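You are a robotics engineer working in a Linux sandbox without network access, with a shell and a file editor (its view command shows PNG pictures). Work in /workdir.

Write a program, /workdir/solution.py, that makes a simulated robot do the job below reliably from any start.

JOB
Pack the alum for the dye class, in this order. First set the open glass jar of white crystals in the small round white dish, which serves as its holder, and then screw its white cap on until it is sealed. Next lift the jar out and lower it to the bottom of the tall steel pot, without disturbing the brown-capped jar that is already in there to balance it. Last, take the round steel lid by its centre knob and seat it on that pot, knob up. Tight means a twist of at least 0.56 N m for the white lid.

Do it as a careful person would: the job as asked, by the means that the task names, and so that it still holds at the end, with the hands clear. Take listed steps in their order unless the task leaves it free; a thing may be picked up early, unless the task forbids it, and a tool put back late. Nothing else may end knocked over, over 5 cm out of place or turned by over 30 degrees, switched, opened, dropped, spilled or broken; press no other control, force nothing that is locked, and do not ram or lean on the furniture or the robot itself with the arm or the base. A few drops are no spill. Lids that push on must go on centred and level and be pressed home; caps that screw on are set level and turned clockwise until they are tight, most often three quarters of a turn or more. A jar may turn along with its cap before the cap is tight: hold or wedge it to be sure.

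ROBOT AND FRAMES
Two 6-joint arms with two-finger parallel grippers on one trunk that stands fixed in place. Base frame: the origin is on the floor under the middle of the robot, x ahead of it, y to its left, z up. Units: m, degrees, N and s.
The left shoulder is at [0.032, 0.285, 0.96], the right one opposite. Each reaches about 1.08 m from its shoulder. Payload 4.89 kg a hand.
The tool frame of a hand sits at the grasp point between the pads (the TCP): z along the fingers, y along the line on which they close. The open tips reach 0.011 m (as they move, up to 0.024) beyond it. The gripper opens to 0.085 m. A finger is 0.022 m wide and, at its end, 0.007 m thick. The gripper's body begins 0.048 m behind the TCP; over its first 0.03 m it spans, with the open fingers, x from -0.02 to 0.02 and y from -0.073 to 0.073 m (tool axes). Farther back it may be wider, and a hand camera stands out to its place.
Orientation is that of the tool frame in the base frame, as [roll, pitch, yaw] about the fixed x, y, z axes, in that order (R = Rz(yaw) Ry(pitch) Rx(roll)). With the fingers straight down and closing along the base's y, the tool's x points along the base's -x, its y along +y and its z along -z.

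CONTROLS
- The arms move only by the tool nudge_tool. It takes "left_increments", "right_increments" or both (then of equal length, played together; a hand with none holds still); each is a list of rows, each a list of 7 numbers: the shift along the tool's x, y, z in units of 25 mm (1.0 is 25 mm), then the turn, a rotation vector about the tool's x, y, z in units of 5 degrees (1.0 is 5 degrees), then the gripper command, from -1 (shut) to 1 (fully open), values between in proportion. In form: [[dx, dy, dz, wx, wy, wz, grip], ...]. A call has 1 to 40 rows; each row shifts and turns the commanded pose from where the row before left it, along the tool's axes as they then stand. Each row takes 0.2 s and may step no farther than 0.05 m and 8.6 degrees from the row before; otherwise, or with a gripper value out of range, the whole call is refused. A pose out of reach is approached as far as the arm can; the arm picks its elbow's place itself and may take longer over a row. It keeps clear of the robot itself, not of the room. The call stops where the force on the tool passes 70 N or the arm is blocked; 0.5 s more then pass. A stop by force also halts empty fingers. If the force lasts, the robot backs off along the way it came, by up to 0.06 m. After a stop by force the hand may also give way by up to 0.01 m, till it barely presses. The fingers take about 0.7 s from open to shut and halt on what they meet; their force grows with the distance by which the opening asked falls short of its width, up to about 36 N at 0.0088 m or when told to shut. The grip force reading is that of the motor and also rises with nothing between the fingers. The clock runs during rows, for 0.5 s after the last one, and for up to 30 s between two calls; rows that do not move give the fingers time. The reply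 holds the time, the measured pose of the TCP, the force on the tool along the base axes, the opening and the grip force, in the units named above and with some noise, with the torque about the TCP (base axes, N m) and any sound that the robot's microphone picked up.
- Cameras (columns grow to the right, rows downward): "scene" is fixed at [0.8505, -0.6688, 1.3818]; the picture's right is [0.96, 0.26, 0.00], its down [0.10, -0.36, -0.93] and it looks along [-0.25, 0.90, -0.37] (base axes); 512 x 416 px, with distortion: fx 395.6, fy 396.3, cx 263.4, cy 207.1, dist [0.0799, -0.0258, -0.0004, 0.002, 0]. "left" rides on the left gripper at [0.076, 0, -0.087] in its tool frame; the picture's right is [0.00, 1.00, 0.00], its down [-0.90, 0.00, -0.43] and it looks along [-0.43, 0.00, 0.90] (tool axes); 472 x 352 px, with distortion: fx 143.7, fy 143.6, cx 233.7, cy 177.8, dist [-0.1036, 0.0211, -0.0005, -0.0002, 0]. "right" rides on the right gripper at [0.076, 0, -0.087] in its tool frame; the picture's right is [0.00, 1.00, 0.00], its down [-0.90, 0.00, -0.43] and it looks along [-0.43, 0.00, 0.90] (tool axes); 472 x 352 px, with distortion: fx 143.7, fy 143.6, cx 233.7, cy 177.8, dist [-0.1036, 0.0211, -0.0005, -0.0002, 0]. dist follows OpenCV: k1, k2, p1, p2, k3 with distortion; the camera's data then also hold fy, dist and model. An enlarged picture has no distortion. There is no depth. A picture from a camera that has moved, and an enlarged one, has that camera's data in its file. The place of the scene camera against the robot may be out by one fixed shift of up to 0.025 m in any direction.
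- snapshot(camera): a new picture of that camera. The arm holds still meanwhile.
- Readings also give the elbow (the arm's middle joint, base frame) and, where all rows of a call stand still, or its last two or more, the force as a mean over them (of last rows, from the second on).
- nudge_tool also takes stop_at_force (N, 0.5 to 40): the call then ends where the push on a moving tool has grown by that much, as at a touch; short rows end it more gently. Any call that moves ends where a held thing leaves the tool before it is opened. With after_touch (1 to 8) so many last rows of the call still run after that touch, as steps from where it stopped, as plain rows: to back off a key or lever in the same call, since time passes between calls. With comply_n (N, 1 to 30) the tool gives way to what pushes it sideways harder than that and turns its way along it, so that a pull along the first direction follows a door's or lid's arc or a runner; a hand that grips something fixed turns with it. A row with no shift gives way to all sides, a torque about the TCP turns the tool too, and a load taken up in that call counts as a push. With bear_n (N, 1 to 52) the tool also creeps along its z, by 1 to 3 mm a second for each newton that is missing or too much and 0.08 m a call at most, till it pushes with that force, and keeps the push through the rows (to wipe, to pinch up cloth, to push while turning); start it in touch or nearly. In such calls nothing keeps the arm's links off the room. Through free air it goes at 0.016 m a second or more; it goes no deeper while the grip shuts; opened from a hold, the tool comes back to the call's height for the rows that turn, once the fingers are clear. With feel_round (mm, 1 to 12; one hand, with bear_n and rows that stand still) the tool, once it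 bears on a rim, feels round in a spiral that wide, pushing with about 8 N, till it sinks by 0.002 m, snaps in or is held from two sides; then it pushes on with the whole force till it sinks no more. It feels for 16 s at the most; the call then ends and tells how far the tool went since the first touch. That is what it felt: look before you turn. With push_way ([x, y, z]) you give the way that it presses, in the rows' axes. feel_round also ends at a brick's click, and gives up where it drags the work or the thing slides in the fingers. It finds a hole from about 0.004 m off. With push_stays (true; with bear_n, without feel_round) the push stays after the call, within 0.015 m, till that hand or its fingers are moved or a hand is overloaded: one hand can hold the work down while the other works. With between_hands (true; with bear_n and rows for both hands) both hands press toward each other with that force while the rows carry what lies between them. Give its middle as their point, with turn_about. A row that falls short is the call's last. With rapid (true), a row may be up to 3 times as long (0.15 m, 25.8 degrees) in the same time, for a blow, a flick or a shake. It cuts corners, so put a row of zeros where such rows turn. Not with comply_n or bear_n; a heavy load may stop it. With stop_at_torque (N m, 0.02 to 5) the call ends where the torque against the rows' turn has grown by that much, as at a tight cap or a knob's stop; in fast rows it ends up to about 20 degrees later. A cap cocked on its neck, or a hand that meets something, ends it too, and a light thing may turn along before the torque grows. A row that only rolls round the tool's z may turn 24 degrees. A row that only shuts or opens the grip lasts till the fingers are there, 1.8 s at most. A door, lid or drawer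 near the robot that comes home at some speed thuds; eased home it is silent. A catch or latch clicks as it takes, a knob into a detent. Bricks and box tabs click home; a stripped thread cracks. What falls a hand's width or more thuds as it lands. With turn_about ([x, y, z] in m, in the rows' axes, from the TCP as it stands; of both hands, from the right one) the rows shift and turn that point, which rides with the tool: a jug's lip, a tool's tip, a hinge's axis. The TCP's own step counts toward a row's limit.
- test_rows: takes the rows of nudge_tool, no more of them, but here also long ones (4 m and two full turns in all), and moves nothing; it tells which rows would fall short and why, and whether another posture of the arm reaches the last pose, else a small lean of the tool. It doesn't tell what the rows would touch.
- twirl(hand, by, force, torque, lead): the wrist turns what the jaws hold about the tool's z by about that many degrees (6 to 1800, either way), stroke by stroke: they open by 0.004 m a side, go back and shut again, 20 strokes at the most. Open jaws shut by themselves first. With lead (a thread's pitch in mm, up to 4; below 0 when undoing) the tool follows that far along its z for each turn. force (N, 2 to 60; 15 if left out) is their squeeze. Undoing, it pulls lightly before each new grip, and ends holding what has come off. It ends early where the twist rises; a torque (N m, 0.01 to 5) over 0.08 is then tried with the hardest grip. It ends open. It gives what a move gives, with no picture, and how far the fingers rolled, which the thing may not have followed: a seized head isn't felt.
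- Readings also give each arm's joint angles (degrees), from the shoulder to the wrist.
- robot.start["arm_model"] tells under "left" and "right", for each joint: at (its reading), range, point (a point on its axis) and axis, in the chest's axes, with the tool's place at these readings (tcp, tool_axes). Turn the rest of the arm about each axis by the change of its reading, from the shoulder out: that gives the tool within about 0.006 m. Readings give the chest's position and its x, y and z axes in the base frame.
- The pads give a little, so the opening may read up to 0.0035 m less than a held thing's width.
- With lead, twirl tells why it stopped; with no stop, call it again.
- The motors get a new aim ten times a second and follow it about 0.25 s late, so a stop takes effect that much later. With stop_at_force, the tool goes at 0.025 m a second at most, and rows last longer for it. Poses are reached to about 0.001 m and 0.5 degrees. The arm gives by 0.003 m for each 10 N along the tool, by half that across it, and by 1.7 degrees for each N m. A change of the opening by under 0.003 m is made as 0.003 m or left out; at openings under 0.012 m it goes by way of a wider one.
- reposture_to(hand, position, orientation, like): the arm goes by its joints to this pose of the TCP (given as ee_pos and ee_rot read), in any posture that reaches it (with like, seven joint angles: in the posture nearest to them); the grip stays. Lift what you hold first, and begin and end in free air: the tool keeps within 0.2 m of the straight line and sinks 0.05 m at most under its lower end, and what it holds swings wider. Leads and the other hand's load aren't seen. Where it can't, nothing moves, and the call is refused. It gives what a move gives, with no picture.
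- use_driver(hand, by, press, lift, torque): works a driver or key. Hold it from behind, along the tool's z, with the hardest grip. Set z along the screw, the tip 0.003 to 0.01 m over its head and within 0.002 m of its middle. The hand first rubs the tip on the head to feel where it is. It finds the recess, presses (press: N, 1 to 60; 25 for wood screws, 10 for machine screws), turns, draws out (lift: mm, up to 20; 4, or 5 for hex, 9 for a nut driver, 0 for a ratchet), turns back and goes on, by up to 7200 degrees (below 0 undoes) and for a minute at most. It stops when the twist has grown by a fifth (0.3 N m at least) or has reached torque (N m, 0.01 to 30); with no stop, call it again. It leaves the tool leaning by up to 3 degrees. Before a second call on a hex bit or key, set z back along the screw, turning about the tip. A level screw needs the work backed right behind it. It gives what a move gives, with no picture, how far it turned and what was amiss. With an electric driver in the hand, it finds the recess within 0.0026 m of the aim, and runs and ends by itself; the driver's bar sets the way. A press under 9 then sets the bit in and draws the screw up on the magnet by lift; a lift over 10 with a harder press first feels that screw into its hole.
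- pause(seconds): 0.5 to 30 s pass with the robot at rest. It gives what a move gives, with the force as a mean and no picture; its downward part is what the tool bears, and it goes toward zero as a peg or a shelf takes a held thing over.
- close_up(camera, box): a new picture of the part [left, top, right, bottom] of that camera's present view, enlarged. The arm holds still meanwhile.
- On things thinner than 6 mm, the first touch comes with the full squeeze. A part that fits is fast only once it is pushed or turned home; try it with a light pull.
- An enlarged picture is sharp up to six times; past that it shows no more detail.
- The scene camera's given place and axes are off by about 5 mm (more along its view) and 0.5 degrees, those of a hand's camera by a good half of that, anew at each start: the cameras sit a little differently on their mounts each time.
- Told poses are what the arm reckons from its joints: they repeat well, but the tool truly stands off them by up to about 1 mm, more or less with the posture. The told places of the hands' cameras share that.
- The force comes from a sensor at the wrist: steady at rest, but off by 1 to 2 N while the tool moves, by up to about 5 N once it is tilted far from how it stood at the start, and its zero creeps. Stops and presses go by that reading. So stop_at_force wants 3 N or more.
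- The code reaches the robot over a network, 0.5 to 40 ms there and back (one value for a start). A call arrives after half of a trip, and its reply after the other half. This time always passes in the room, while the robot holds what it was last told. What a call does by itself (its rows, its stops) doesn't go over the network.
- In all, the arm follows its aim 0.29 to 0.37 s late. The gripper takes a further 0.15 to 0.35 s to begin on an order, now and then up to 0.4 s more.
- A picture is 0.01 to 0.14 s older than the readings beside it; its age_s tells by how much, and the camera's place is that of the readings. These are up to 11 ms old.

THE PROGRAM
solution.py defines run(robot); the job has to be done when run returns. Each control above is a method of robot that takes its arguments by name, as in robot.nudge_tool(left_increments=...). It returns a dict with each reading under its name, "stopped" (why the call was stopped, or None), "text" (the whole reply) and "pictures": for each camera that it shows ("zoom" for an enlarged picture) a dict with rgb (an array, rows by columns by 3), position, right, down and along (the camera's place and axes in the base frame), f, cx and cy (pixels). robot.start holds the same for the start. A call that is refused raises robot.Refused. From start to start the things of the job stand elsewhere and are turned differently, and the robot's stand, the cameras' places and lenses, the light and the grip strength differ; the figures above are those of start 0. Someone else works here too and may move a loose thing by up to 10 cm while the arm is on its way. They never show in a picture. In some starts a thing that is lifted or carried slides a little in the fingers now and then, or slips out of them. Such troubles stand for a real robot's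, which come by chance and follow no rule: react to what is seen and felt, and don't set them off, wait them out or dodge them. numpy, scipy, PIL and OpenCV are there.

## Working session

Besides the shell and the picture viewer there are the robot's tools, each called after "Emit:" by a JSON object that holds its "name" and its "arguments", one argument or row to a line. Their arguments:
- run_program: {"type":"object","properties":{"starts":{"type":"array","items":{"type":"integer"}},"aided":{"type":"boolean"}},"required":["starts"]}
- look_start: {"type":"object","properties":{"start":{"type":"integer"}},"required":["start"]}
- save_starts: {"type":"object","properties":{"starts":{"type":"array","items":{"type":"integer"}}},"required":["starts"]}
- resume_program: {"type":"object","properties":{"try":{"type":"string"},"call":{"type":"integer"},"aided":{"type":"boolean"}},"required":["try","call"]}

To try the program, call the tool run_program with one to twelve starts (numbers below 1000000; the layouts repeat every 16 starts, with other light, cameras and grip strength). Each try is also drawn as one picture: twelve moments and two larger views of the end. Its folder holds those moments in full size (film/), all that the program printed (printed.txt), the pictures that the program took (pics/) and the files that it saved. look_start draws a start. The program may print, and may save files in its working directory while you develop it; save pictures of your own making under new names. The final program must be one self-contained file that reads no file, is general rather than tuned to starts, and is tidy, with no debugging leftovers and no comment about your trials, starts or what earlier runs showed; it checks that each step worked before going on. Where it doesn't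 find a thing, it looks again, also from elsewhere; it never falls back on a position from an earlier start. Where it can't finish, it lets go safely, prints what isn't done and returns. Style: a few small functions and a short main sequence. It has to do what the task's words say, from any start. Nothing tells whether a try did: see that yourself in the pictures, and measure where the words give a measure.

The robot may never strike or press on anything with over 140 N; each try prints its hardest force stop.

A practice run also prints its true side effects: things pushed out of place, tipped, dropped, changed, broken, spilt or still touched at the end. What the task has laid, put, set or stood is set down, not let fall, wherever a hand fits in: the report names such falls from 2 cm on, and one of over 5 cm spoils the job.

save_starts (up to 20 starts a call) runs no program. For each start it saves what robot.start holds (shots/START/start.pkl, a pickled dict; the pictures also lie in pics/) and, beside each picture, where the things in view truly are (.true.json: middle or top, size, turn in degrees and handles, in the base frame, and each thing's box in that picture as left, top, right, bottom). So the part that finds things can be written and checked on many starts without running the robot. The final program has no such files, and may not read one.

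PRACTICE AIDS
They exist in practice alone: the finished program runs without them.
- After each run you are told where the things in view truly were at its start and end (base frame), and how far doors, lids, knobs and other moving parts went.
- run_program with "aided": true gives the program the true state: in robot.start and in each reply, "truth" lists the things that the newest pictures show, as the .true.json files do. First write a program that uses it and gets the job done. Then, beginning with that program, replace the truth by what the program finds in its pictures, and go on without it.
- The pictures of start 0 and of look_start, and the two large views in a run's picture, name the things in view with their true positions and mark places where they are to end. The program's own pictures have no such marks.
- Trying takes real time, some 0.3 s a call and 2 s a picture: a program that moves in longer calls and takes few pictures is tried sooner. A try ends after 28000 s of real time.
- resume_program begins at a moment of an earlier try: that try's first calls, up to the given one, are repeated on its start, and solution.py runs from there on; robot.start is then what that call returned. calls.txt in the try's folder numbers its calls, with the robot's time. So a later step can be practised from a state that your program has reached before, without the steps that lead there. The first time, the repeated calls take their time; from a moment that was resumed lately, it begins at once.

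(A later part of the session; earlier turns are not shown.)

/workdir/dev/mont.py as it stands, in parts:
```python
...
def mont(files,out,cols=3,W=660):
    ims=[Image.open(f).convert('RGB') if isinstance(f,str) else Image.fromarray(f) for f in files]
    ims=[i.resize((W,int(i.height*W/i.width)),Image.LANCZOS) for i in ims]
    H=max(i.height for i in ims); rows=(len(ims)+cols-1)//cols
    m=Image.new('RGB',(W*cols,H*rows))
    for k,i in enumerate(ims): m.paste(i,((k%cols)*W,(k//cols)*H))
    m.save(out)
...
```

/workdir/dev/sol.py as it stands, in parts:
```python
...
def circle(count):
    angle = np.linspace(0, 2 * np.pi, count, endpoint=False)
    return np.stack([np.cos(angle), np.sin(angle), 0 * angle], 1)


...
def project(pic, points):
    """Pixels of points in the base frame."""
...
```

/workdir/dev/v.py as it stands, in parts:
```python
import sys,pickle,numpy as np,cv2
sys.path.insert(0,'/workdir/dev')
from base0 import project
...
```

```bash
cd /workdir; cat dev/dbg.py; cat dev/build.sh; ls runs/010_start0; cat runs/010_start0/log.txt | cut -c1-260
```

```text
# ======== debug tail ========
import pickle as _pk, traceback as _tb
_LOG=open('log.txt','w'); _PICS=[]; _T={}; _RUN=run; _S={'t':0}
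np.set_printoptions(precision=4,suppress=True,linewidth=200)
def _log(*a): _LOG.write('%6.1f '%_S['t']+' '.join(str(x) for x in a)+'\n'); _LOG.flush()
_print=print
def print(*a): _print(*a); _log('PRINT',*a)
_NAMES={'jar':'alum jar','cap':'white lid','dish':'weighing dish','pot':'mordant pot','steel lid':'stock pot lid','brown-capped jar':'brown lid'}
class _Spy:
    def __init__(s,r): s.r=r; s.start=r.start; s.Refused=r.Refused; s.n=0
    def __getattr__(s,name):
        def f(**k):
            r=getattr(s.r,name)(**k); s.n+=1; _S['t']=r.get('time_s',_S['t']); _S['n']=s.n
            for t in r.get('truth',[]):
                if 'centre' in t: _T[t['name']]=t
            if name=='nudge_tool':
                h='left' if 'left_increments' in k else 'right'
                extra=[(a,b) for a,b in r.items() if not a.startswith(('left','right','chest','stopped')) and a not in('text','truth','pictures','time_s')]
                _log('#%d'%s.n,h[0].upper(),len(k[h+'_increments']),{a:b for a,b in k.items() if 'incr' not in a and a!='push_way'} or '',r[h+'_ee_pos'],r[h+'_ee_rot'],'F',r[h+'_contact_force'],'Tz',r[h+'_wrist_torque'][2],'w',r[h+'_gripper_width'],'q',r[h+'_joint angles'][3],r[h+'_joint angles'][6],('STOP '+r['stopped'][:90]) if r['stopped'] else '',extra or '')
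            return r
        return f
_fit,_cand=fit_outline,candidates
def candidates(pic,shape,near,reach):
    c=_cand(pic,shape,near,reach); _S['score']=c[0][0]; _S['near']=near
    if reach>.05: _log('   wide #%d'%_S['n'],shape.name,[(round(float(a),2),b.round(3).tolist()) for a,b in c])
    return c
def fit_outline(pic,shape,foot,free):
    f=_fit(pic,shape,foot,free); t=_T.get(_NAMES[shape.name]); err=''
    if t:
        tf=np.array([*t['centre'][:2],t['foot_top_z'][0] if shape is not BROWN_JAR else .86]); err='err %s tilt %s'%(((f.foot-tf)*1000).round(1),t['tilt'])
    _log('   fit #%d'%_S['n'],shape.name,'free' if free else 'fixed','score %.2f share %.2f'%(_S['score'],f.share),f.foot,err)
    _PICS.append(dict(n=_S['n'],shape=shape.name,pic={k:v for k,v in pic.items() if k!='rgb'},jpg=cv2.imencode('.png',pic['rgb'])[1],near=_S['near'],free=free,foot=f.foot,share=f.share,truth=t,load=_S.get('load')))
    return f
def _wrap(name,show=False):
    g=globals()[name]
    def f(*a,**k):
        if not show: _log('==',name)
        r=g(*a,**k)
        if show: _log('==',name,'->',[x.name if isinstance(x,Hand) else np.round(x,4).tolist() for x in r] if isinstance(r,(list,tuple)) else r)
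        return r
    globals()[name]=f
for _n in ('mount_error','plan_into_pot','plan_screwing','lower','turn_stroke'): _wrap(_n,True)
for _n in ('set_cap_on_jar','let_go','release','lift'): _wrap(_n)
_att=attempt
def attempt(b,name,step):
    _log('=====',name); return _att(b,name,step)
def run(robot):
    try: _RUN(_Spy(robot))
    except Exception: _log(_tb.format_exc()); raise
    finally: _pk.dump(_PICS,open('fits.pkl','wb'))
cd /workdir; if [ -n "$1" ]; then cat dev/sol.py dev/dbg.py $2 > solution.py; else cp dev/sol.py solution.py; fi; python3 -m py_compile solution.py
calls.txt
film
film.png
fits.pkl
log.txt
pics
printed.txt
solution.py
   0.0 ===== finding the things
   2.7 #1 L 10  [0.4499, 0.4204, 1.1804] [-179.9, 0.0, -180.0] F [0.1, -0.5, 0.3] Tz -0.01 w 0.0851 q 98.6 -20.2  
   6.9 #2 R 17  [0.7745, -0.0792, 1.2856] [179.9, 25.0, -164.5] F [1.1, 0.8, 0.7] Tz 0.03 w 0.0851 q 37.8 0.2  
   6.9    wide #3 pot [(0.7, [0.888, 0.02, 0.86]), (0.29, [1.086, -0.12, 0.86]), (0.28, [1.094, -0.012, 0.86])]
   6.9    fit #4 pot free score 0.77 share 0.93 [0.8864 0.0201 0.859 ] err [-0.6  0.1 -1. ] tilt 0
   9.3 #5 R 8  [0.6794, -0.0505, 1.2048] [-180.0, 0.1, -159.6] F [0.4, 0.3, 0.3] Tz 0.0 w 0.0851 q 35.1 -0.2  
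   9.3    wide #6 dish [(0.7, [0.684, 0.057, 0.86]), (0.27, [0.822, 0.06, 0.86]), (0.23, [0.536, -0.067, 0.86])]
   9.3    fit #7 dish free score 0.73 share 0.97 [0.6848 0.058  0.8604] err [-2.2 -1.   0.4] tilt 0
  13.8 #8 R 18  [0.4496, -0.4198, 1.1818] [-180.0, 0.1, -179.9] F [0.8, 0.3, 0.0] Tz 0.0 w 0.0851 q 98.4 -20.2  
  18.1 #9 L 18  [0.6848, 0.0578, 1.1446] [180.0, 0.1, 160.5] F [-0.2, 0.2, 0.0] Tz 0.0 w 0.0851 q 48.9 -0.1  
  18.1    fit #10 dish free score 0.73 share 1.00 [0.6825 0.0584 0.8637] err [-4.5 -0.6  3.7] tilt 0
  24.2 #11 L 27  [0.6849, 0.0581, 1.0462] [-179.8, -0.1, 40.8] F [-0.1, 0.1, 0.5] Tz 0.01 w 0.0851 q 63.9 -119.7  
  24.2    fit #12 dish free score 0.70 share 0.82 [0.6889 0.063  0.8634] err [1.9 4.  3.4] tilt 0
  30.3 #13 L 27  [0.6846, 0.0584, 1.0459] [179.9, 0.1, 160.3] F [0.1, 0.2, 0.3] Tz 0.01 w 0.0851 q 64.4 -0.3  
  30.3    fit #14 dish free score 0.68 share 1.00 [0.6828 0.0586 0.8634] err [-4.2 -0.4  3.4] tilt 0
  37.5 #15 L 32  [0.6847, 0.0585, 1.046] [179.8, -0.1, -59.4] F [-0.1, -0.2, 0.3] Tz 0.0 w 0.0851 q 64.3 139.9  
  37.5    fit #16 dish free score 0.68 share 0.97 [0.6903 0.0563 0.8634] err [ 3.3 -2.7  3.4] tilt 0
  37.5 == mount_error -> [[0.8368, 2.0361, 4.7373, -0.2727, 3.2629, 1.6163], 0.1909]
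  39.0 #17 L 4  [0.6849, 0.0584, 1.1201] [179.9, -0.1, -59.4] F [-0.2, 0.1, -0.3] Tz 0.0 w 0.0851 q 53.4 139.9  
  45.1 #18 L 27  [0.4489, 0.4184, 1.1814] [179.6, 0.1, -179.8] F [-0.1, -0.6, -0.1] Tz 0.0 w 0.0851 q 98.6 -19.5  
  50.2 #19 R 22  [0.6855, 0.0569, 1.0734] [-179.9, -0.4, -152.6] F [0.6, -0.3, 0.3] Tz 0.0 w 0.0851 q 41.2 0.1  
  50.2    fit #20 dish free score 0.77 share 0.97 [0.685  0.0581 0.8605] err [-2.  -0.9  0.5] tilt 0
  51.8 #21 R 4  [0.6854, 0.058, 1.1462] [-179.9, 0.1, -152.6] F [0.5, 0.0, -0.2] Tz 0.0 w 0.0851 q 23.9 0.3  
  51.8    fit #22 dish free score 0.77 share 0.98 [0.6852 0.0581 0.8607] err [-1.8 -0.9  0.7] tilt 0
  58.1 #23 R 28  [0.6742, 0.0523, 1.0452] [175.8, -2.6, 88.0] F [0.9, -0.1, 0.5] Tz 0.04 w 0.0851 q 57.3 119.6  
  58.1    fit #24 dish free score 0.75 share 0.96 [0.6886 0.0613 0.8609] err [1.6 2.3 0.9] tilt 0
  64.5 #25 R 28  [0.6845, 0.0578, 1.0452] [-180.0, 0.4, -152.6] F [0.5, -0.1, 0.4] Tz -0.01 w 0.0851 q 47.4 0.2  
  64.5    fit #26 dish free score 0.76 share 0.93 [0.685  0.0578 0.8602] err [-2.  -1.2  0.2] tilt 0
  70.6 #27 R 27  [0.6851, 0.0577, 1.0456] [179.7, -0.1, -32.3] F [0.5, 0.0, 0.2] Tz -0.02 w 0.0851 q 46.1 -120.1  
  70.6    fit #28 dish free score 0.74 share 0.93 [0.6894 0.0563 0.8603] err [ 2.4 -2.7  0.3] tilt 0
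  70.6 == mount_error -> [[-0.8318, 3.4364, 1.8809, 4.4991, 0.0486, 0.3292], 0.2158]
  70.6 ===== setting the jar in the dish
  77.2 #29 R 29  [0.6802, -0.0505, 1.2419] [179.7, 0.1, -159.7] F [0.2, 0.3, 0.2] Tz -0.01 w 0.0851 q 21.4 -0.3  
  77.2    wide #30 jar [(0.49, [0.619, -0.066, 0.86]), (0.23, [0.673, 0.027, 0.86]), (0.19, [0.69, 0.033, 0.86])]
  77.2    fit #31 jar free score 0.62 share 1.00 [ 0.6188 -0.0654  0.8609] err [-0.2 -0.4  0.9] tilt 0
  79.9 #32 R 9  [0.6849, 0.0581, 1.0749] [-179.9, -0.4, -152.4] F [0.2, -0.2, 0.1] Tz 0.02 w 0.0851 q 40.9 0.1  
  79.9    fit #33 dish free score 0.78 share 1.00 [0.6877 0.0585 0.8602] err [ 0.7 -0.5  0.2] tilt 0
  82.0 #34 R 7  [0.6799, -0.0508, 1.1749] [179.8, 0.5, -159.8] F [0.4, 0.3, 0.0] Tz 0.0 w 0.0851 q 43.4 -0.2  
  82.0    wide #35 cap [(0.75, [0.669, -0.19, 0.86]), (0.21, [0.698, 0.046, 0.86]), (0.21, [0.835, 0.056, 0.86])]
  82.0    fit #36 cap free score 0.78 share 0.94 [ 0.6696 -0.1905  0.8604] err [-0.4 -0.5  0.4] tilt 0
  83.2 #37 R 1  [0.68, -0.0507, 1.1748] [179.9, 0.5, -159.8] F [0.2, 0.0, -0.2] Tz 0.0 w 0.0851 q 43.4 -0.2  
  85.5 #38 R 8  [0.6175, -0.0653, 1.0206] [-179.9, -0.3, -159.4] F [1.0, 0.1, 0.3] Tz 0.01 w 0.0851 q 79.9 0.2  
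  86.8 #39 R 3  [0.6189, -0.0657, 0.9927] [-179.9, -0.3, -159.4] F [0.2, 0.1, 0.3] Tz 0.02 w 0.0851 q 82.5 0.1  
  86.8    fit #40 jar free score 0.57 share 0.95 [ 0.6207 -0.0653  0.8594] err [ 1.7 -0.3 -0.6] tilt 0
  88.0 #41 R 2  [0.6211, -0.0651, 0.9919] [179.8, 0.3, -159.0] F [-0.1, 0.0, 0.0] Tz 0.05 w 0.0851 q 82.8 -0.4  
  92.5 #42 R 19 {'stop_at_force': 5} [0.6213, -0.0651, 0.9209] [179.8, 0.3, -159.5] F [-0.2, 0.0, 0.8] Tz 0.01 w 0.0851 q 88.6 0.1  
  92.5    fit #43 jar fixed score 0.42 share 0.70 [ 0.621  -0.065   0.8594] err [ 2.  -0.  -0.6] tilt 0
  94.8 #44 R 1  [0.621, -0.0652, 0.9212] [179.9, 0.2, -159.5] F [-0.2, 0.1, 0.0] Tz 0.02 w 0.0692 q 88.5 0.2  
  94.8    fit #45 jar free score 0.38 share 0.74 [ 0.6212 -0.0659  0.8595] err [ 2.2  0.1 -0.5] tilt 0
  94.8 == lift
  97.3 #46 R 9  [0.6208, -0.065, 0.9799] [179.9, -0.3, -159.0] F [-0.1, 0.4, -2.1] Tz -0.02 w 0.0692 q 83.4 -0.4  
  97.3    fit #47 jar free score 0.34 share 0.60 [ 0.6213 -0.0657  0.918 ] err [ 2.3  0.3 -0. ] tilt 1
 100.5 #48 R 12  [0.6873, 0.0588, 0.9793] [-179.7, 0.2, -152.7] F [0.1, 0.1, -1.8] Tz 0.02 w 0.0692 q 54.7 0.4  
 100.5    fit #49 jar free score 0.46 share 0.88 [0.6879 0.0583 0.9174] err [ 1.9  0.3 -0.6] tilt 0
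 100.5    fit #50 dish fixed score 0.58 share 0.80 [0.6883 0.0584 0.8602] err [ 1.3 -0.6  0.2] tilt 0
 101.7 #51 R 2  [0.6885, 0.0593, 0.9799] [179.9, -0.1, -152.3] F [-0.3, -0.2, -1.8] Tz -0.01 w 0.0692 q 54.1 -0.1  
 101.7    fit #52 jar free score 0.47 share 0.81 [0.6889 0.059  0.9177] err [ 2.9  1.  -1.3] tilt 0
 104.5 #53 R 10 {'stop_at_force': 6} [0.6874, 0.0585, 0.9466] [179.9, 0.0, -152.3] F [0.3, 0.3, -1.3] Tz -0.01 w 0.0692 q 57.8 -0.2  
 104.5    fit #54 jar free score 0.48 share 0.90 [0.6883 0.0582 0.8847] err [ 2.3  1.2 -0.3] tilt 0
 108.4 #55 R 20 {'stop_at_force': 5} [0.6879, 0.0587, 0.9294] [179.9, 0.0, -152.8] F [0.2, 0.0, -1.0] Tz 0.01 w 0.0692 q 59.3 0.4 STOP stopped in row 16 (right hand): the force on the tool changed by as much as was asked; the 
 108.4 == lower -> -0.0006996625229195308
 108.4 == release
 109.7 #56 R 1  [0.688, 0.0587, 0.9294] [179.9, 0.0, -152.8] F [0.2, -0.2, 0.4] Tz 0.01 w 0.0851 q 59.3 0.3  
 112.4 #57 R 10  [0.6874, 0.0584, 0.9935] [-179.6, -0.1, -152.3] F [0.2, -0.3, -0.2] Tz 0.01 w 0.0851 q 52.7 0.0  
 113.5 #58 R 2  [0.6871, 0.0585, 1.0197] [179.9, 0.0, -152.3] F [0.0, 0.3, -0.1] Tz -0.03 w 0.0851 q 49.6 -0.1  
 115.2 #59 R 5  [0.6889, 0.0582, 1.1188] [179.9, 0.0, -152.8] F [-0.3, 0.1, -0.2] Tz 0.0 w 0.0851 q 30.5 0.3  
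 115.2    fit #60 jar free score 0.56 share 0.96 [0.6863 0.0572 0.8678] err [ 0.3 -0.8 -0.2] tilt 0
 115.2 ===== screwing the cap on
 115.2 == set_cap_on_jar
 118.2 #61 R 11  [0.6701, -0.1903, 1.0454] [179.9, 0.1, -171.1] F [-0.1, 0.4, 0.5] Tz 0.0 w 0.0851 q 79.3 -0.1  
 118.2    fit #62 cap free score 0.77 share 0.97 [ 0.6704 -0.1905  0.8598] err [ 0.4 -0.5 -0.2] tilt 0
 119.7 #63 R 1  [0.6702, -0.1902, 1.0455] [-180.0, 0.0, -171.1] F [0.1, 0.6, 0.1] Tz -0.01 w 0.0743 q 79.2 -0.1  
 120.8 #64 R 2  [0.6701, -0.1907, 1.0193] [-180.0, 0.0, -171.1] F [0.2, 0.4, 0.4] Tz 0.01 w 0.0743 q 82.1 -0.2  
 122.5 #65 R 5  [0.6709, -0.1908, 0.932] [-180.0, 0.0, -171.6] F [0.3, 0.1, 0.3] Tz 0.03 w 0.0743 q 89.7 0.3  
 122.5    fit #66 cap free score 0.74 share 0.99 [ 0.6712 -0.1905  0.8592] err [ 1.2 -0.5 -0.8] tilt 0
 123.6 #67 R 2  [0.6712, -0.1907, 0.9309] [180.0, 0.0, -171.1] F [0.2, 0.2, 0.3] Tz 0.02 w 0.0743 q 89.8 -0.2  
 127.1 #68 R 14 {'stop_at_force': 5} [0.6713, -0.1901, 0.8813] [180.0, 0.0, -171.1] F [0.1, -0.5, 0.3] Tz 0.03 w 0.0743 q 92.9 -0.2  
 127.1    fit #69 cap fixed score 0.56 share 0.99 [ 0.6708 -0.1907  0.8592] err [ 0.8 -0.7 -0.8] tilt 0
 129.3 #70 R 1  [0.6712, -0.1901, 0.8813] [180.0, 0.0, -171.3] F [0.3, 0.1, 0.6] Tz 0.02 w 0.0589 q 92.9 0.1  
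 129.3    fit #71 cap free score 0.38 share 0.97 [ 0.6718 -0.1905  0.8585] err [ 1.8 -0.5 -1.5] tilt 0
 129.3 == lift
 133.5 #72 R 17  [0.671, -0.1899, 1.0079] [180.0, 0.0, -171.3] F [0.3, 0.1, 0.1] Tz -0.01 w 0.0589 q 83.1 0.1  
 133.5    fit #73 cap free score 0.36 share 0.98 [ 0.6716 -0.1906  0.985 ] err [ 1.6 -0.6 -2. ] tilt 0
 138.3 #74 R 20  [0.6851, 0.0574, 1.0494] [180.0, 0.0, -152.5] F [-0.1, -0.2, -0.1] Tz 0.0 w 0.0589 q 46.0 0.0  
 138.3    fit #75 cap free score 0.38 share 0.98 [0.686  0.0568 1.0266] err [ 2.  -0.2 -1.4] tilt 0
 138.3    fit #76 jar fixed score 0.37 share 0.73 [0.6872 0.0576 0.8678] err [ 1.2 -0.4 -0.2] tilt 0
 142.2 #77 R 15 {'stop_at_force': 6} [0.6869, 0.0579, 0.9955] [180.0, 0.0, -152.5] F [0.4, 0.3, 0.2] Tz -0.01 w 0.0589 q 52.9 0.0  
 143.2 #78 R 2 {'stop_at_force': 6} [0.6867, 0.0578, 0.9967] [180.0, 0.0, -152.5] F [0.2, 0.5, 0.0] Tz 0.0 w 0.0589 q 52.8 0.0  
 144.3 #79 R 2 {'stop_at_force': 6} [0.6857, 0.0585, 0.9957] [180.0, 0.0, -152.5] F [0.2, 0.4, 0.2] Tz 0.01 w 0.0589 q 53.1 0.1  
 144.3    fit #80 cap free score 0.37 share 0.97 [0.686  0.0579 0.9728] err [ 1.  -0.1 -1.2] tilt 0
 145.5 #81 R 2 {'stop_at_force': 6} [0.6866, 0.0588, 0.9957] [180.0, 0.0, -152.5] F [0.0, 0.1, 0.0] Tz 0.0 w 0.0589 q 52.8 0.1  
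 146.6 #82 R 2 {'stop_at_force': 6} [0.6867, 0.0578, 0.9958] [180.0, 0.0, -152.5] F [0.3, 0.2, 0.0] Tz 0.0 w 0.0589 q 52.9 0.0  
 146.6    fit #83 cap free score 0.38 share 0.98 [0.6875 0.0572 0.9728] err [ 1.5  0.2 -2.2] tilt 0
 149.4 #84 R 19 {'stop_at_force': 5} [0.6876, 0.0583, 0.9871] [180.0, 0.0, -152.5] F [-0.2, 0.1, -0.3] Tz 0.0 w 0.0589 q 53.7 0.0 STOP stopped in row 11 (right hand): the force on the tool changed by as much as was asked; the 
 149.4 == lower -> 0.006793053411623617
 167.3 #85 R 3 {'bear_n': 8, 'feel_round': 4} [0.6865, 0.0588, 0.9787] [-179.8, 0.3, -152.3] F [1.5, -0.2, 7.2] Tz -0.02 w 0.0589 q 55.1 0.0  [('the right tool went since the first touch', [-0.0007, 0.0003, 0.0])]
 167.3 == release
 169.0 #86 R 1  [0.6867, 0.0587, 0.9787] [-179.8, 0.2, -152.2] F [-0.1, 0.3, -0.4] Tz -0.01 w 0.0747 q 55.0 -0.1  
 170.5 #87 R 4  [0.6857, 0.0592, 0.9981] [-180.0, -0.3, -152.7] F [-0.1, 0.2, -0.6] Tz -0.01 w 0.0747 q 52.2 0.4  
 171.6 #88 R 2  [0.6857, 0.0592, 1.0199] [179.7, 0.3, -152.7] F [0.1, -0.2, -0.6] Tz 0.0 w 0.0747 q 50.4 0.3  
 173.5 #89 R 6  [0.6873, 0.0585, 1.1399] [180.0, -0.3, -152.2] F [0.2, 0.0, -0.3] Tz -0.02 w 0.0747 q 23.9 -0.2  
 173.5    fit #90 cap free score 0.64 share 0.93 [0.6856 0.0572 0.9603] err [-0.4 -0.8  3.3] tilt 0
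 173.5 PRINT Setback in screwing the cap on: the cap does not sit level on the neck
 173.5 == let_go
 173.5 == set_cap_on_jar
 174.6 #91 R 2  [0.6857, 0.0567, 1.1454] [-179.9, 0.2, -152.7] F [0.5, 0.5, 0.0] Tz 0.01 w 0.0747 q 24.7 0.3  
 174.6    fit #92 cap free score 0.68 share 0.94 [0.6854 0.057  0.9602] err [-0.6 -1.   3.2] tilt 0
 175.6 #93 R 1  [0.6857, 0.0567, 1.1453] [-179.9, 0.2, -152.7] F [0.5, 0.6, 0.0] Tz 0.0 w 0.0747 q 24.7 0.3  
 177.5 #94 R 6  [0.6859, 0.0572, 1.0325] [-179.9, 0.2, -152.2] F [0.0, 0.3, 0.1] Tz 0.03 w 0.0747 q 48.8 -0.2  
 177.5    fit #95 cap free score 0.62 share 0.81 [0.6852 0.057  0.959 ] err [-0.8 -1.   2. ] tilt 0
 178.7 #96 R 2  [0.6848, 0.0568, 1.0303] [180.0, -0.3, -152.7] F [0.0, 0.3, 0.1] Tz 0.01 w 0.0747 q 48.6 0.3  
 182.2 #97 R 14 {'stop_at_force': 5} [0.6849, 0.0567, 0.9809] [-179.9, 0.2, -152.2] F [0.6, -0.1, -0.1] Tz 0.02 w 0.0747 q 55.6 -0.2  
 182.2    fit #98 cap fixed score 0.50 share 0.60 [0.6845 0.0564 0.959 ] err [-1.5 -1.6  2. ] tilt 0
 184.4 #99 R 1  [0.6848, 0.0569, 0.9812] [-179.9, 0.2, -152.2] F [0.3, -0.1, 0.3] Tz 0.02 w 0.0589 q 55.6 -0.2  
 184.4    fit #100 cap free score 0.34 share 0.92 [0.6881 0.0576 0.9558] err [ 2.1 -0.4 -1.2] tilt 0
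 184.4 == lift
 186.1 #101 R 5  [0.685, 0.0571, 1.0108] [180.0, -0.3, -152.7] F [0.0, 0.1, -2.6] Tz -0.02 w 0.0589 q 51.3 0.3  
 186.1    fit #102 cap free score 0.36 share 0.88 [0.6883 0.058  0.9848] err [ 2.3 -0.  -2.2] tilt 1
 187.9 #103 R 5  [0.6837, 0.0565, 1.0516] [179.6, 0.3, -152.7] F [0.2, 0.1, -2.3] Tz 0.03 w 0.0589 q 46.8 0.2  
 187.9    fit #104 cap free score 0.35 share 0.90 [0.6867 0.0579 1.0259] err [ 1.7  0.9 -1.1] tilt 1
 187.9    fit #105 jar fixed score 0.28 share 0.42 [0.6786 0.0468 0.8678] err [ -6.4 -11.2 -70.2] tilt 1
 190.8 #106 R 15 {'stop_at_force': 6} [0.6787, 0.0494, 1.0179] [-179.9, 0.2, -152.2] F [0.2, 0.5, 0.7] Tz 0.02 w 0.0589 q 53.9 -0.5 STOP stopped in row 11 (right hand): the force on the tool changed by as much as was asked; the 
 190.8 PRINT Setback in screwing the cap on: the right hand was stopped: stopped in row 11 (right hand): the force on the tool changed by as much as was asked; the commanded pose now lies on the row's line, as far along as the tool got
 190.8 == let_go
 192.3 #107 R 25 {'stop_at_force': 5} [0.6791, 0.0497, 1.0178] [-180.0, -0.2, -152.7] F [0.4, 0.4, -1.5] Tz 0.03 w 0.0589 q 53.1 0.0 STOP stopped in row 5 (right hand): the force on the tool changed by as much as was asked; the  
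 192.3 == release
 193.6 #108 R 1  [0.6791, 0.0497, 1.0178] [-180.0, -0.2, -152.7] F [0.1, 0.4, 0.1] Tz 0.02 w 0.0747 q 53.1 0.0  
 195.3 #109 R 5  [0.6785, 0.0495, 1.0419] [180.0, -0.2, -152.2] F [0.5, -0.3, -0.3] Tz 0.01 w 0.0747 q 50.1 -0.5  
 195.3 == set_cap_on_jar
 197.4 #110 R 7  [0.6686, 0.044, 1.1763] [-179.8, 4.9, -152.8] F [0.7, 0.5, -0.3] Tz 0.0 w 0.0747 q 36.4 0.1  
 197.4    fit #111 cap free score 0.12 share 0.35 [0.6878 0.0626 1.0028] err [-22.2 -23.4  57.8] tilt 28
 197.4    wide #112 cap [(0.36, [0.695, 0.072, 0.992]), (0.22, [0.778, 0.039, 0.992]), (0.15, [0.662, 0.153, 0.992])]
 197.4    fit #113 cap free score 0.31 share 0.50 [0.6959 0.0714 0.9836] err [-14.1 -14.6  38.6] tilt 28
 203.8 #114 R 27  [0.6684, 0.0441, 1.1762] [-175.5, -2.4, -32.9] F [0.2, 0.6, 0.0] Tz 0.01 w 0.0747 q 36.9 -120.0  
 203.8    fit #115 cap free score 0.03 share 0.37 [0.6776 0.0656 0.993 ] err [-32.4 -20.4  48. ] tilt 28
 203.8    wide #116 cap [(0.35, [0.713, 0.072, 0.992]), (0.17, [0.777, 0.112, 0.992]), (0.15, [0.681, 0.165, 0.992])]
 203.8    fit #117 cap free score 0.30 share 0.53 [0.709  0.0692 0.995 ] err [ -1.  -16.8  50. ] tilt 28
 210.1 #118 R 27  [0.6686, 0.0442, 1.1765] [-179.7, 5.2, -152.8] F [-0.1, 0.3, 0.6] Tz -0.01 w 0.0747 q 36.9 0.1  
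 216.2 #119 R 27  [0.6688, 0.044, 1.176] [175.7, -2.6, 87.4] F [0.1, -0.2, 0.1] Tz 0.02 w 0.0747 q 36.7 119.9  
 216.2    fit #120 cap free score 0.03 share 0.48 [0.6873 0.0397 0.9872] err [-22.7 -46.3  42.2] tilt 28
 216.2    wide #121 cap [(0.4, [0.704, 0.087, 0.992]), (0.2, [0.774, 0.063, 0.992]), (0.15, [0.616, -0.051, 0.992])]
 216.2    fit #122 cap free score 0.35 share 0.72 [0.7075 0.0847 0.9683] err [-2.5 -1.3 23.3] tilt 28
 217.4 #123 R 1  [0.6688, 0.044, 1.1761] [175.7, -2.6, 87.4] F [0.4, 0.1, -0.1] Tz 0.02 w 0.0747 q 36.6 119.9  
 223.9 #124 R 29  [0.6997, 0.0779, 1.1199] [179.8, 0.1, -151.7] F [-0.2, 0.0, 0.1] Tz 0.01 w 0.0747 q 18.5 0.0  
 225.6 #125 R 5  [0.707, 0.0845, 1.0401] [-179.8, -0.1, -151.3] F [0.5, -0.1, 0.2] Tz 0.0 w 0.0747 q 34.7 -0.1  
 225.6    fit #126 cap free score 0.35 share 0.35 [0.7047 0.0791 0.9627] err [-5.3 -6.9 17.7] tilt 28
 225.6 PRINT Setback in screwing the cap on: the cap is no longer where it was
 225.6 == let_go
 225.6 == set_cap_on_jar
 227.3 #127 R 5  [0.6995, 0.0784, 1.1201] [-179.8, -0.1, -151.3] F [0.0, -0.1, -0.4] Tz 0.01 w 0.0747 q 17.7 -0.2  
 228.6 #128 R 3  [0.6945, 0.0773, 1.1525] [179.8, 5.0, -151.9] F [0.9, 0.2, -0.4] Tz 0.01 w 0.0747 q 25.4 0.3  
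 228.6    fit #129 cap free score 0.50 share 0.45 [0.7077 0.0833 0.9574] err [-2.3 -2.7 12.4] tilt 28
 228.6    wide #130 cap [(0.52, [0.704, 0.081, 0.968]), (0.25, [0.796, 0.042, 0.968]), (0.16, [0.673, 0.176, 0.968])]
 228.6    fit #131 cap free score 0.51 share 0.45 [0.708  0.0835 0.9566] err [-2.  -2.5 11.6] tilt 28
 228.6    fit #132 cap free score 0.21 share 0.42 [0.7879 0.044  0.9754] err [ 77.9 -42.   30.4] tilt 28
 235.1 #133 R 27  [0.6944, 0.0778, 1.1525] [-175.8, -2.2, -31.4] F [0.2, 0.3, -0.1] Tz -0.01 w 0.0747 q 24.7 -120.2  
 235.1    fit #134 cap free score 0.54 share 0.67 [0.7106 0.0853 0.9615] err [ 0.6 -0.7 16.5] tilt 28
 236.2 #135 R 1  [0.6944, 0.0778, 1.1526] [-175.8, -2.2, -31.4] F [0.3, -0.2, 0.0] Tz 0.0 w 0.0747 q 24.7 -120.2  
 242.6 #136 R 28  [0.6957, 0.0728, 1.1195] [-179.7, 0.4, -151.5] F [0.2, -0.6, 0.2] Tz 0.01 w 0.0747 q 24.0 -0.2  
 244.2 #137 R 5  [0.709, 0.0853, 1.0335] [179.7, -0.1, -151.5] F [0.2, 0.0, 0.4] Tz 0.02 w 0.0747 q 35.4 -0.1  
 244.2    fit #138 cap free score 0.38 share 0.38 [0.7085 0.0835 0.9565] err [-1.5 -2.5 11.5] tilt 28
 244.2 PRINT Setback in screwing the cap on: the cap is no longer where it was
 244.2 == let_go
 244.2 == set_cap_on_jar
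 246.2 #139 R 5  [0.7018, 0.0796, 1.1205] [-179.8, -0.1, -151.5] F [0.1, 0.1, -0.5] Tz 0.01 w 0.0747 q 15.2 0.0  
 247.4 #140 R 3  [0.6974, 0.0785, 1.1454] [180.0, 4.9, -151.5] F [0.6, 0.3, -0.2] Tz -0.01 w 0.0747 q 26.0 0.0  
 247.4    fit #141 cap free score 0.48 share 0.46 [0.7081 0.0841 0.9629] err [-1.9 -1.9 17.9] tilt 28
 247.4    wide #142 cap [(0.5, [0.706, 0.082, 0.962]), (0.26, [0.803, 0.042, 0.962]), (0.16, [0.676, 0.179, 0.962])]
 247.4    fit #143 cap free score 0.48 share 0.50 [0.7081 0.0841 0.9627] err [-1.9 -1.9 17.7] tilt 28
 247.4    fit #144 cap free score 0.21 share 0.36 [0.8037 0.0434 0.9567] err [ 93.7 -42.6  11.7] tilt 28
 253.9 #145 R 27  [0.6976, 0.0788, 1.1455] [-175.4, -2.3, -31.5] F [0.3, 0.3, 0.1] Tz 0.01 w 0.0747 q 26.4 -120.1  
 253.9    fit #146 cap free score 0.57 share 0.69 [0.7102 0.0855 0.9616] err [ 0.2 -0.5 16.6] tilt 28
 255.1 #147 R 1  [0.6976, 0.0789, 1.1454] [-175.4, -2.3, -31.5] F [0.0, 0.1, 0.3] Tz 0.01 w 0.0747 q 26.4 -120.1  
 261.4 #148 R 28  [0.6946, 0.0732, 1.12] [-179.7, 0.1, -151.7] F [0.0, -0.4, 0.3] Tz 0.01 w 0.0747 q 23.3 0.0  
 263.1 #149 R 5  [0.7104, 0.0844, 1.0331] [179.8, 0.0, -151.7] F [-0.1, -0.3, 0.2] Tz 0.02 w 0.0747 q 35.3 0.1  
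 263.1    fit #150 cap free score 0.40 share 0.39 [0.7076 0.0822 0.9568] err [-2.4 -3.8 11.8] tilt 28
 263.1 PRINT Setback in screwing the cap on: the cap is no longer where it was
 263.1 == let_go
 263.1 PRINT Not done: screwing the cap on, lowering the jar into the pot, seating the lid on the pot
 263.1 ===== drawing back
 264.2 #151 L 2  [0.4492, 0.4196, 1.1806] [-179.9, 0.2, -179.8] F [-0.2, -0.1, 0.3] Tz -0.01 w 0.0851 q 98.7 -20.0  
 264.2 ===== drawing back
 265.9 #152 R 5  [0.702, 0.0792, 1.1199] [-179.7, -0.1, -151.2] F [-0.5, -0.6, 0.1] Tz -0.01 w 0.0747 q 15.6 -0.3  
 271.2 #153 R 23  [0.4498, -0.4197, 1.1798] [179.9, -0.1, 180.0] F [0.0, 0.5, 0.0] Tz -0.02 w 0.0747 q 98.6 -20.2  
```

```bash
cd /workdir; sed -n 290,485p dev/sol.py; cat dev/mont.py
```

```text
            off = np.linalg.norm(self.position - position)
            if off < within:
                return
        if off > max(within, 0.004):
            raise Setback(f"the {self.name} hand fell short by {off:.3f} m")

    def look(self, shape, near, reach):
        """An enlarged picture of all places within reach of near where a shape may stand."""
        radius, height = shape.rings[0]
        view = with_pose(self.lens, self.position + self.axes @ self.mount[0], self.axes @ self.mount[1])
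        corners = project(view, near + UP * height + (radius + reach) * circle(24))
        size = np.array(self.lens["rgb"].shape[1::-1]) - 1
        low = np.clip(corners.min(0), 0, size - 30)
        high = np.clip(corners.max(0), low + 30, size)
        pic = self.robot.close_up(camera=self.name, box=[int(v) for v in (*low, *high)])["pictures"]["zoom"]
        return pic if self.camera_error is None else remounted(pic, self.camera_error)

    def measure(self, shape, near, share=0.55, free_height=True):
        """The fit of a shape that stands close to near, or None."""
        pic = self.look(shape, near, 0.02)
        score, foot = candidates(pic, shape, near, 0.016)[0]
        fit = fit_outline(pic, shape, foot, free_height)
        if score > 0.35 * share and fit.share >= share and abs(fit.foot[2] - near[2]) < 0.025:
            return fit
        return None

    def spot(self, shape, near, reach):
        """The fit of a shape that stands within reach of near, or None."""
        for score, foot in candidates(self.look(shape, near, reach), shape, near, reach):
            fit = self.measure(shape, foot) if score > 0.25 else None
            if fit:
                return fit
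        return None


# ---------------------------------------------------------------- the bench

class Bench:
    """Both hands, and the places where things were last seen."""

    def __init__(self, robot):
        self.left, self.right = Hand(robot, "left"), Hand(robot, "right")
        self.places, self.busy = {}, None
        self.tried = []

    def other(self, hand):
        return self.left if hand is self.right else self.right

    def clearance(self, points, ignore=()):
        """The least gap between points and the things on the bench."""
        gap = points[..., 2] - BENCH + 0.05
        for shape, foot in self.places.items():
            if shape not in ignore:
                beside, above = apart(points, foot) - shape.radius, points[..., 2] - foot[2] - shape.height
                if shape is POT:
                    beside = abs(beside + 0.0025) - 0.0025
                outside = np.hypot(np.maximum(beside, 0), np.maximum(above, 0))
                gap = np.minimum(gap, outside + np.minimum(np.maximum(beside, above), 0))
        return gap.min(-1)

    def travel(self, hand, position, attitude, level=1.02, step=0.04):
        """Go up, across and down to a pose, passing over the pot if it is in the way."""
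        start, points = hand.position, np.vstack([hand_points(FULL_OPENING), 0.036 * circle(12)])
        for height in (level, 1.12):
            ends = [np.array([*p[:2], max(p[2], height)]) for p in (start, position)]
            path = zip(np.linspace(*ends, 15), np.linspace(hand.attitude, attitude, 15))
            if min(self.clearance(p + points @ orientation(a).T, (JAR, CAP, DISH, LID)) for p, a in path) > 0.015:
                break
        for end, pose in zip(ends, (hand.attitude, attitude)):
            for _ in range(15):
                if end[2] > min(start[2], position[2]) + 0.001 and not hand.reaches(end, pose):
                    end[:2] += 0.01 * (hand.shoulder - end)[:2] / apart(hand.shoulder, end)
        if ends[0][2] > start[2] + 0.004:
            hand.move(ends[0], step=step, within=0.02)
        if ends[1][2] > position[2] + 0.004:
            hand.move(ends[1], attitude, step, within=0.02)
        hand.move(position, attitude, step)

    def park(self, hand):
        self.travel(hand, np.array([0.45, 0.42 * hand.side, 1.18]), (0, 0, 0), level=1.12)

    def use(self, hand):
        """Give the room over the bench to this hand."""
        if self.busy is not hand:
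            self.park(self.other(hand))
            self.busy = hand

    def aim(self, hand, point, distance, roll=0):
        """Point a hand at a place from a distance; tell whether it can."""
        for tilt, swing in product(range(0, 56, 5), (0, -20, 20)):
            attitude = (hand.bearing(point) + swing, tilt, roll)
            position = point - distance * orientation(attitude)[:, 2]
            points = position + hand_points(FULL_OPENING) @ orientation(attitude).T
            if hand.reaches(position, attitude) and self.clearance(points) > 0.02:
                self.use(hand)
                self.travel(hand, position, attitude)
                return True
        return False

    def views(self, hand, shape, near):
        """Whence to look for a shape: about its last place first, then all along the bench."""
        if near is not None:
            distance = {POT: 0.22, BROWN_JAR: 0.30, LID: 0.27}.get(shape, 0.17)
            for roll in (0, -120, 120):
                yield hand, near, distance, roll, 0.13
        x, distance = (0.88, 0.26) if shape is POT else (0.78, 0.34) if shape is LID else (0.68, 0.30)
        for y in (0.35, 0.15, 0.55, -0.05) if shape is LID else (-0.05, -0.27, 0.17, -0.45):
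            yield self.left if y > 0.1 else self.right, np.array([x, y, BENCH]), distance, 0, 0.22

    def find(self, hand, shape, near=None):
        """Look for a thing until it is seen; return its foot."""
        near = self.places.get(shape) if near is None else near
        for viewer, place, distance, roll, reach in self.views(hand, shape, near):
            if self.aim(viewer, place + UP * shape.rings[0][1], distance, roll):
                fit = (place is near and viewer.measure(shape, place)) or viewer.spot(shape, place, reach)
                if fit:
                    self.places[shape] = fit.foot
                    return fit.foot
        raise Setback(f"the {shape.name} is not to be seen")

    def know(self, hand, *shapes):
        for shape in shapes:
            if shape not in self.places:
                self.find(hand, shape)

    def best_heading(self, hand, foot, grip, tilt, roll, rise, ignore):
        """The attitude with most room for a grip that also reaches rise above it: (merit, attitude)."""
        best = (-np.inf, None)
        for swing in range(-90, 91, 10):
            attitude = (hand.bearing(foot) + swing, tilt, roll)
            tcp = grip_point(foot, grip, attitude)
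            if hand.reaches(np.array([tcp, tcp + UP * rise]), attitude).all():
                room = self.clearance(tcp + hand_points(grip.opening) @ orientation(attitude).T, ignore)
                blocked = sum(apart(foot, p) < 0.02 and abs(attitude[0] - h) < 45 for p, h in self.tried)
                best = max(best, (min(room, 0.035) - 1e-4 * abs(swing) - 0.02 * blocked, attitude),
                           key=lambda option: option[0])
        return best

    def plan_carry(self, shape, grip, goal, level, hands, tilts, rolls, ignore):
        """A hand and its attitudes for taking a thing, lifting its foot to level and setting it on goal."""
        options = []
        for hand, tilt, roll in product(hands, tilts, rolls):
            ends = [self.best_heading(hand, foot, grip, tilt, roll, max(level - foot[2], 0.02), ignore)
                    for foot in (self.places[shape], goal)]
            merit = min(ends[0][0], ends[1][0]) - 0.002 * (tilt - tilts[0]) - 0.015 * hands.index(hand)
            options.append((merit, hand, ends[0][1], ends[1][1]))
        merit, *plan = max(options, key=lambda option: option[0])
        if merit == -np.inf:
            raise Setback(f"the {shape.name} is out of reach")
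        return plan

    def take(self, hand, shape, grip, attitude, back):
        """Close the fingers on a thing, watching on the way in that it is still there."""
        self.use(hand)
        hand.fingers(grip.opening)
        foot, way = self.places[shape], orientation(attitude)[:, 2]
        self.travel(hand, grip_point(foot, grip, attitude) - back * way, attitude)
        fit = hand.measure(shape, foot, share=0.45)
        if not fit:
            raise Setback(f"the {shape.name} is no longer where it was")
        foot = self.places[shape] = fit.foot
        tcp = grip_point(foot, grip, attitude)
        hand.move(tcp - back * way, within=0.001)
        if hand.glide(tcp, step=0.006, stop_at_force=5):
            self.tried.append((foot, attitude[0]))
            raise Setback(f"a finger met something beside the {shape.name}")
        fit = hand.measure(shape, foot, share=0.3, free_height=False)
        if not fit or apart(fit.foot, foot) > 0.005:
            raise Setback(f"the {shape.name} is not between the fingers")
        hand.fingers(0)
        hand.load = Load(shape, grip, foot, attitude, (foot - hand.position) @ hand.axes)
        check_load(hand)


# origin, attitude: where and how the thing was taken. offset: its foot in the tool frame.
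Load = namedtuple("Load", "shape grip origin attitude offset")


def holds(hand):
    return hand.load is not None and abs(hand.read("gripper_width") - hand.load.grip.width) < 0.007


def load_foot(hand):
    return hand.position + hand.axes @ hand.load.offset


def check_load(hand):
    """Make sure that the hand still holds its load, and see where that now sits in the fingers."""
    fit = holds(hand) and hand.measure(hand.load.shape, load_foot(hand), share=0.35)
    if not fit:
        raise Setback(f"the {hand.load.shape.name} has slipped")
    hand.load = hand.load._replace(offset=(fit.foot - hand.position) @ hand.axes)


def carry(hand, foot, attitude=None, step=0.02, **options):
    """Bring the foot of the load to a place."""
import sys
from PIL import Image
def mont(files,out,cols=3,W=660):
    ims=[Image.open(f).convert('RGB') if isinstance(f,str) else Image.fromarray(f) for f in files]
    ims=[i.resize((W,int(i.height*W/i.width)),Image.LANCZOS) for i in ims]
    H=max(i.height for i in ims); rows=(len(ims)+cols-1)//cols
    m=Image.new('RGB',(W*cols,H*rows))
    for k,i in enumerate(ims): m.paste(i,((k%cols)*W,(k//cols)*H))
    m.save(out)
if __name__=='__main__': mont(sys.argv[4:],sys.argv[1],int(sys.argv[2]),int(sys.argv[3]))
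```

```bash
cd /workdir; cat > dev/show.py <<'EOF'
# usage: python3 dev/show.py rundir n1 n2 ... -> /tmp/show.png : fitted pictures with the fitted outline drawn
import sys,pickle,cv2,numpy as np
sys.path.insert(0,'/workdir/dev')
import sol
from mont import mont
SH={s.name:s for s in vars(sol).values() if isinstance(s,sol.Shape)}
def load(run): 
    F=pickle.load(open(run+'/fits.pkl','rb'))
    for f in F: f['pic']['rgb']=cv2.imdecode(f['jpg'],1)
    return F
def draw(f,lines=True):
    im=f['pic']['rgb'].copy(); im=cv2.resize(im,None,fx=1,fy=1)
    if lines:
        for r,h in SH[f['shape']].rings:
            for u,v in sol.project(f['pic'],f['foot']+sol.circle(40)*r+sol.UP*h):
                if 0<=u<im.shape[1] and 0<=v<im.shape[0]: im[int(v+.5)%im.shape[0],int(u+.5)%im.shape[1]]=(255,0,0)
    cv2.putText(im,'%d %s %.2f'%(f['n'],f['shape'],f['share']),(4,16),0,.55,(255,255,0),1)
    return im
if __name__=='__main__':
    F=load(sys.argv[1]); ns=[int(a) for a in sys.argv[2:]]
    ims=[draw(f) for f in F if f['n'] in ns]
    mont(ims,'/tmp/show.png',min(3,len(ims)),500)
EOF
python3 dev/show.py runs/010_start0 71 76 83 90 95 100
```

```text
(no output)
```

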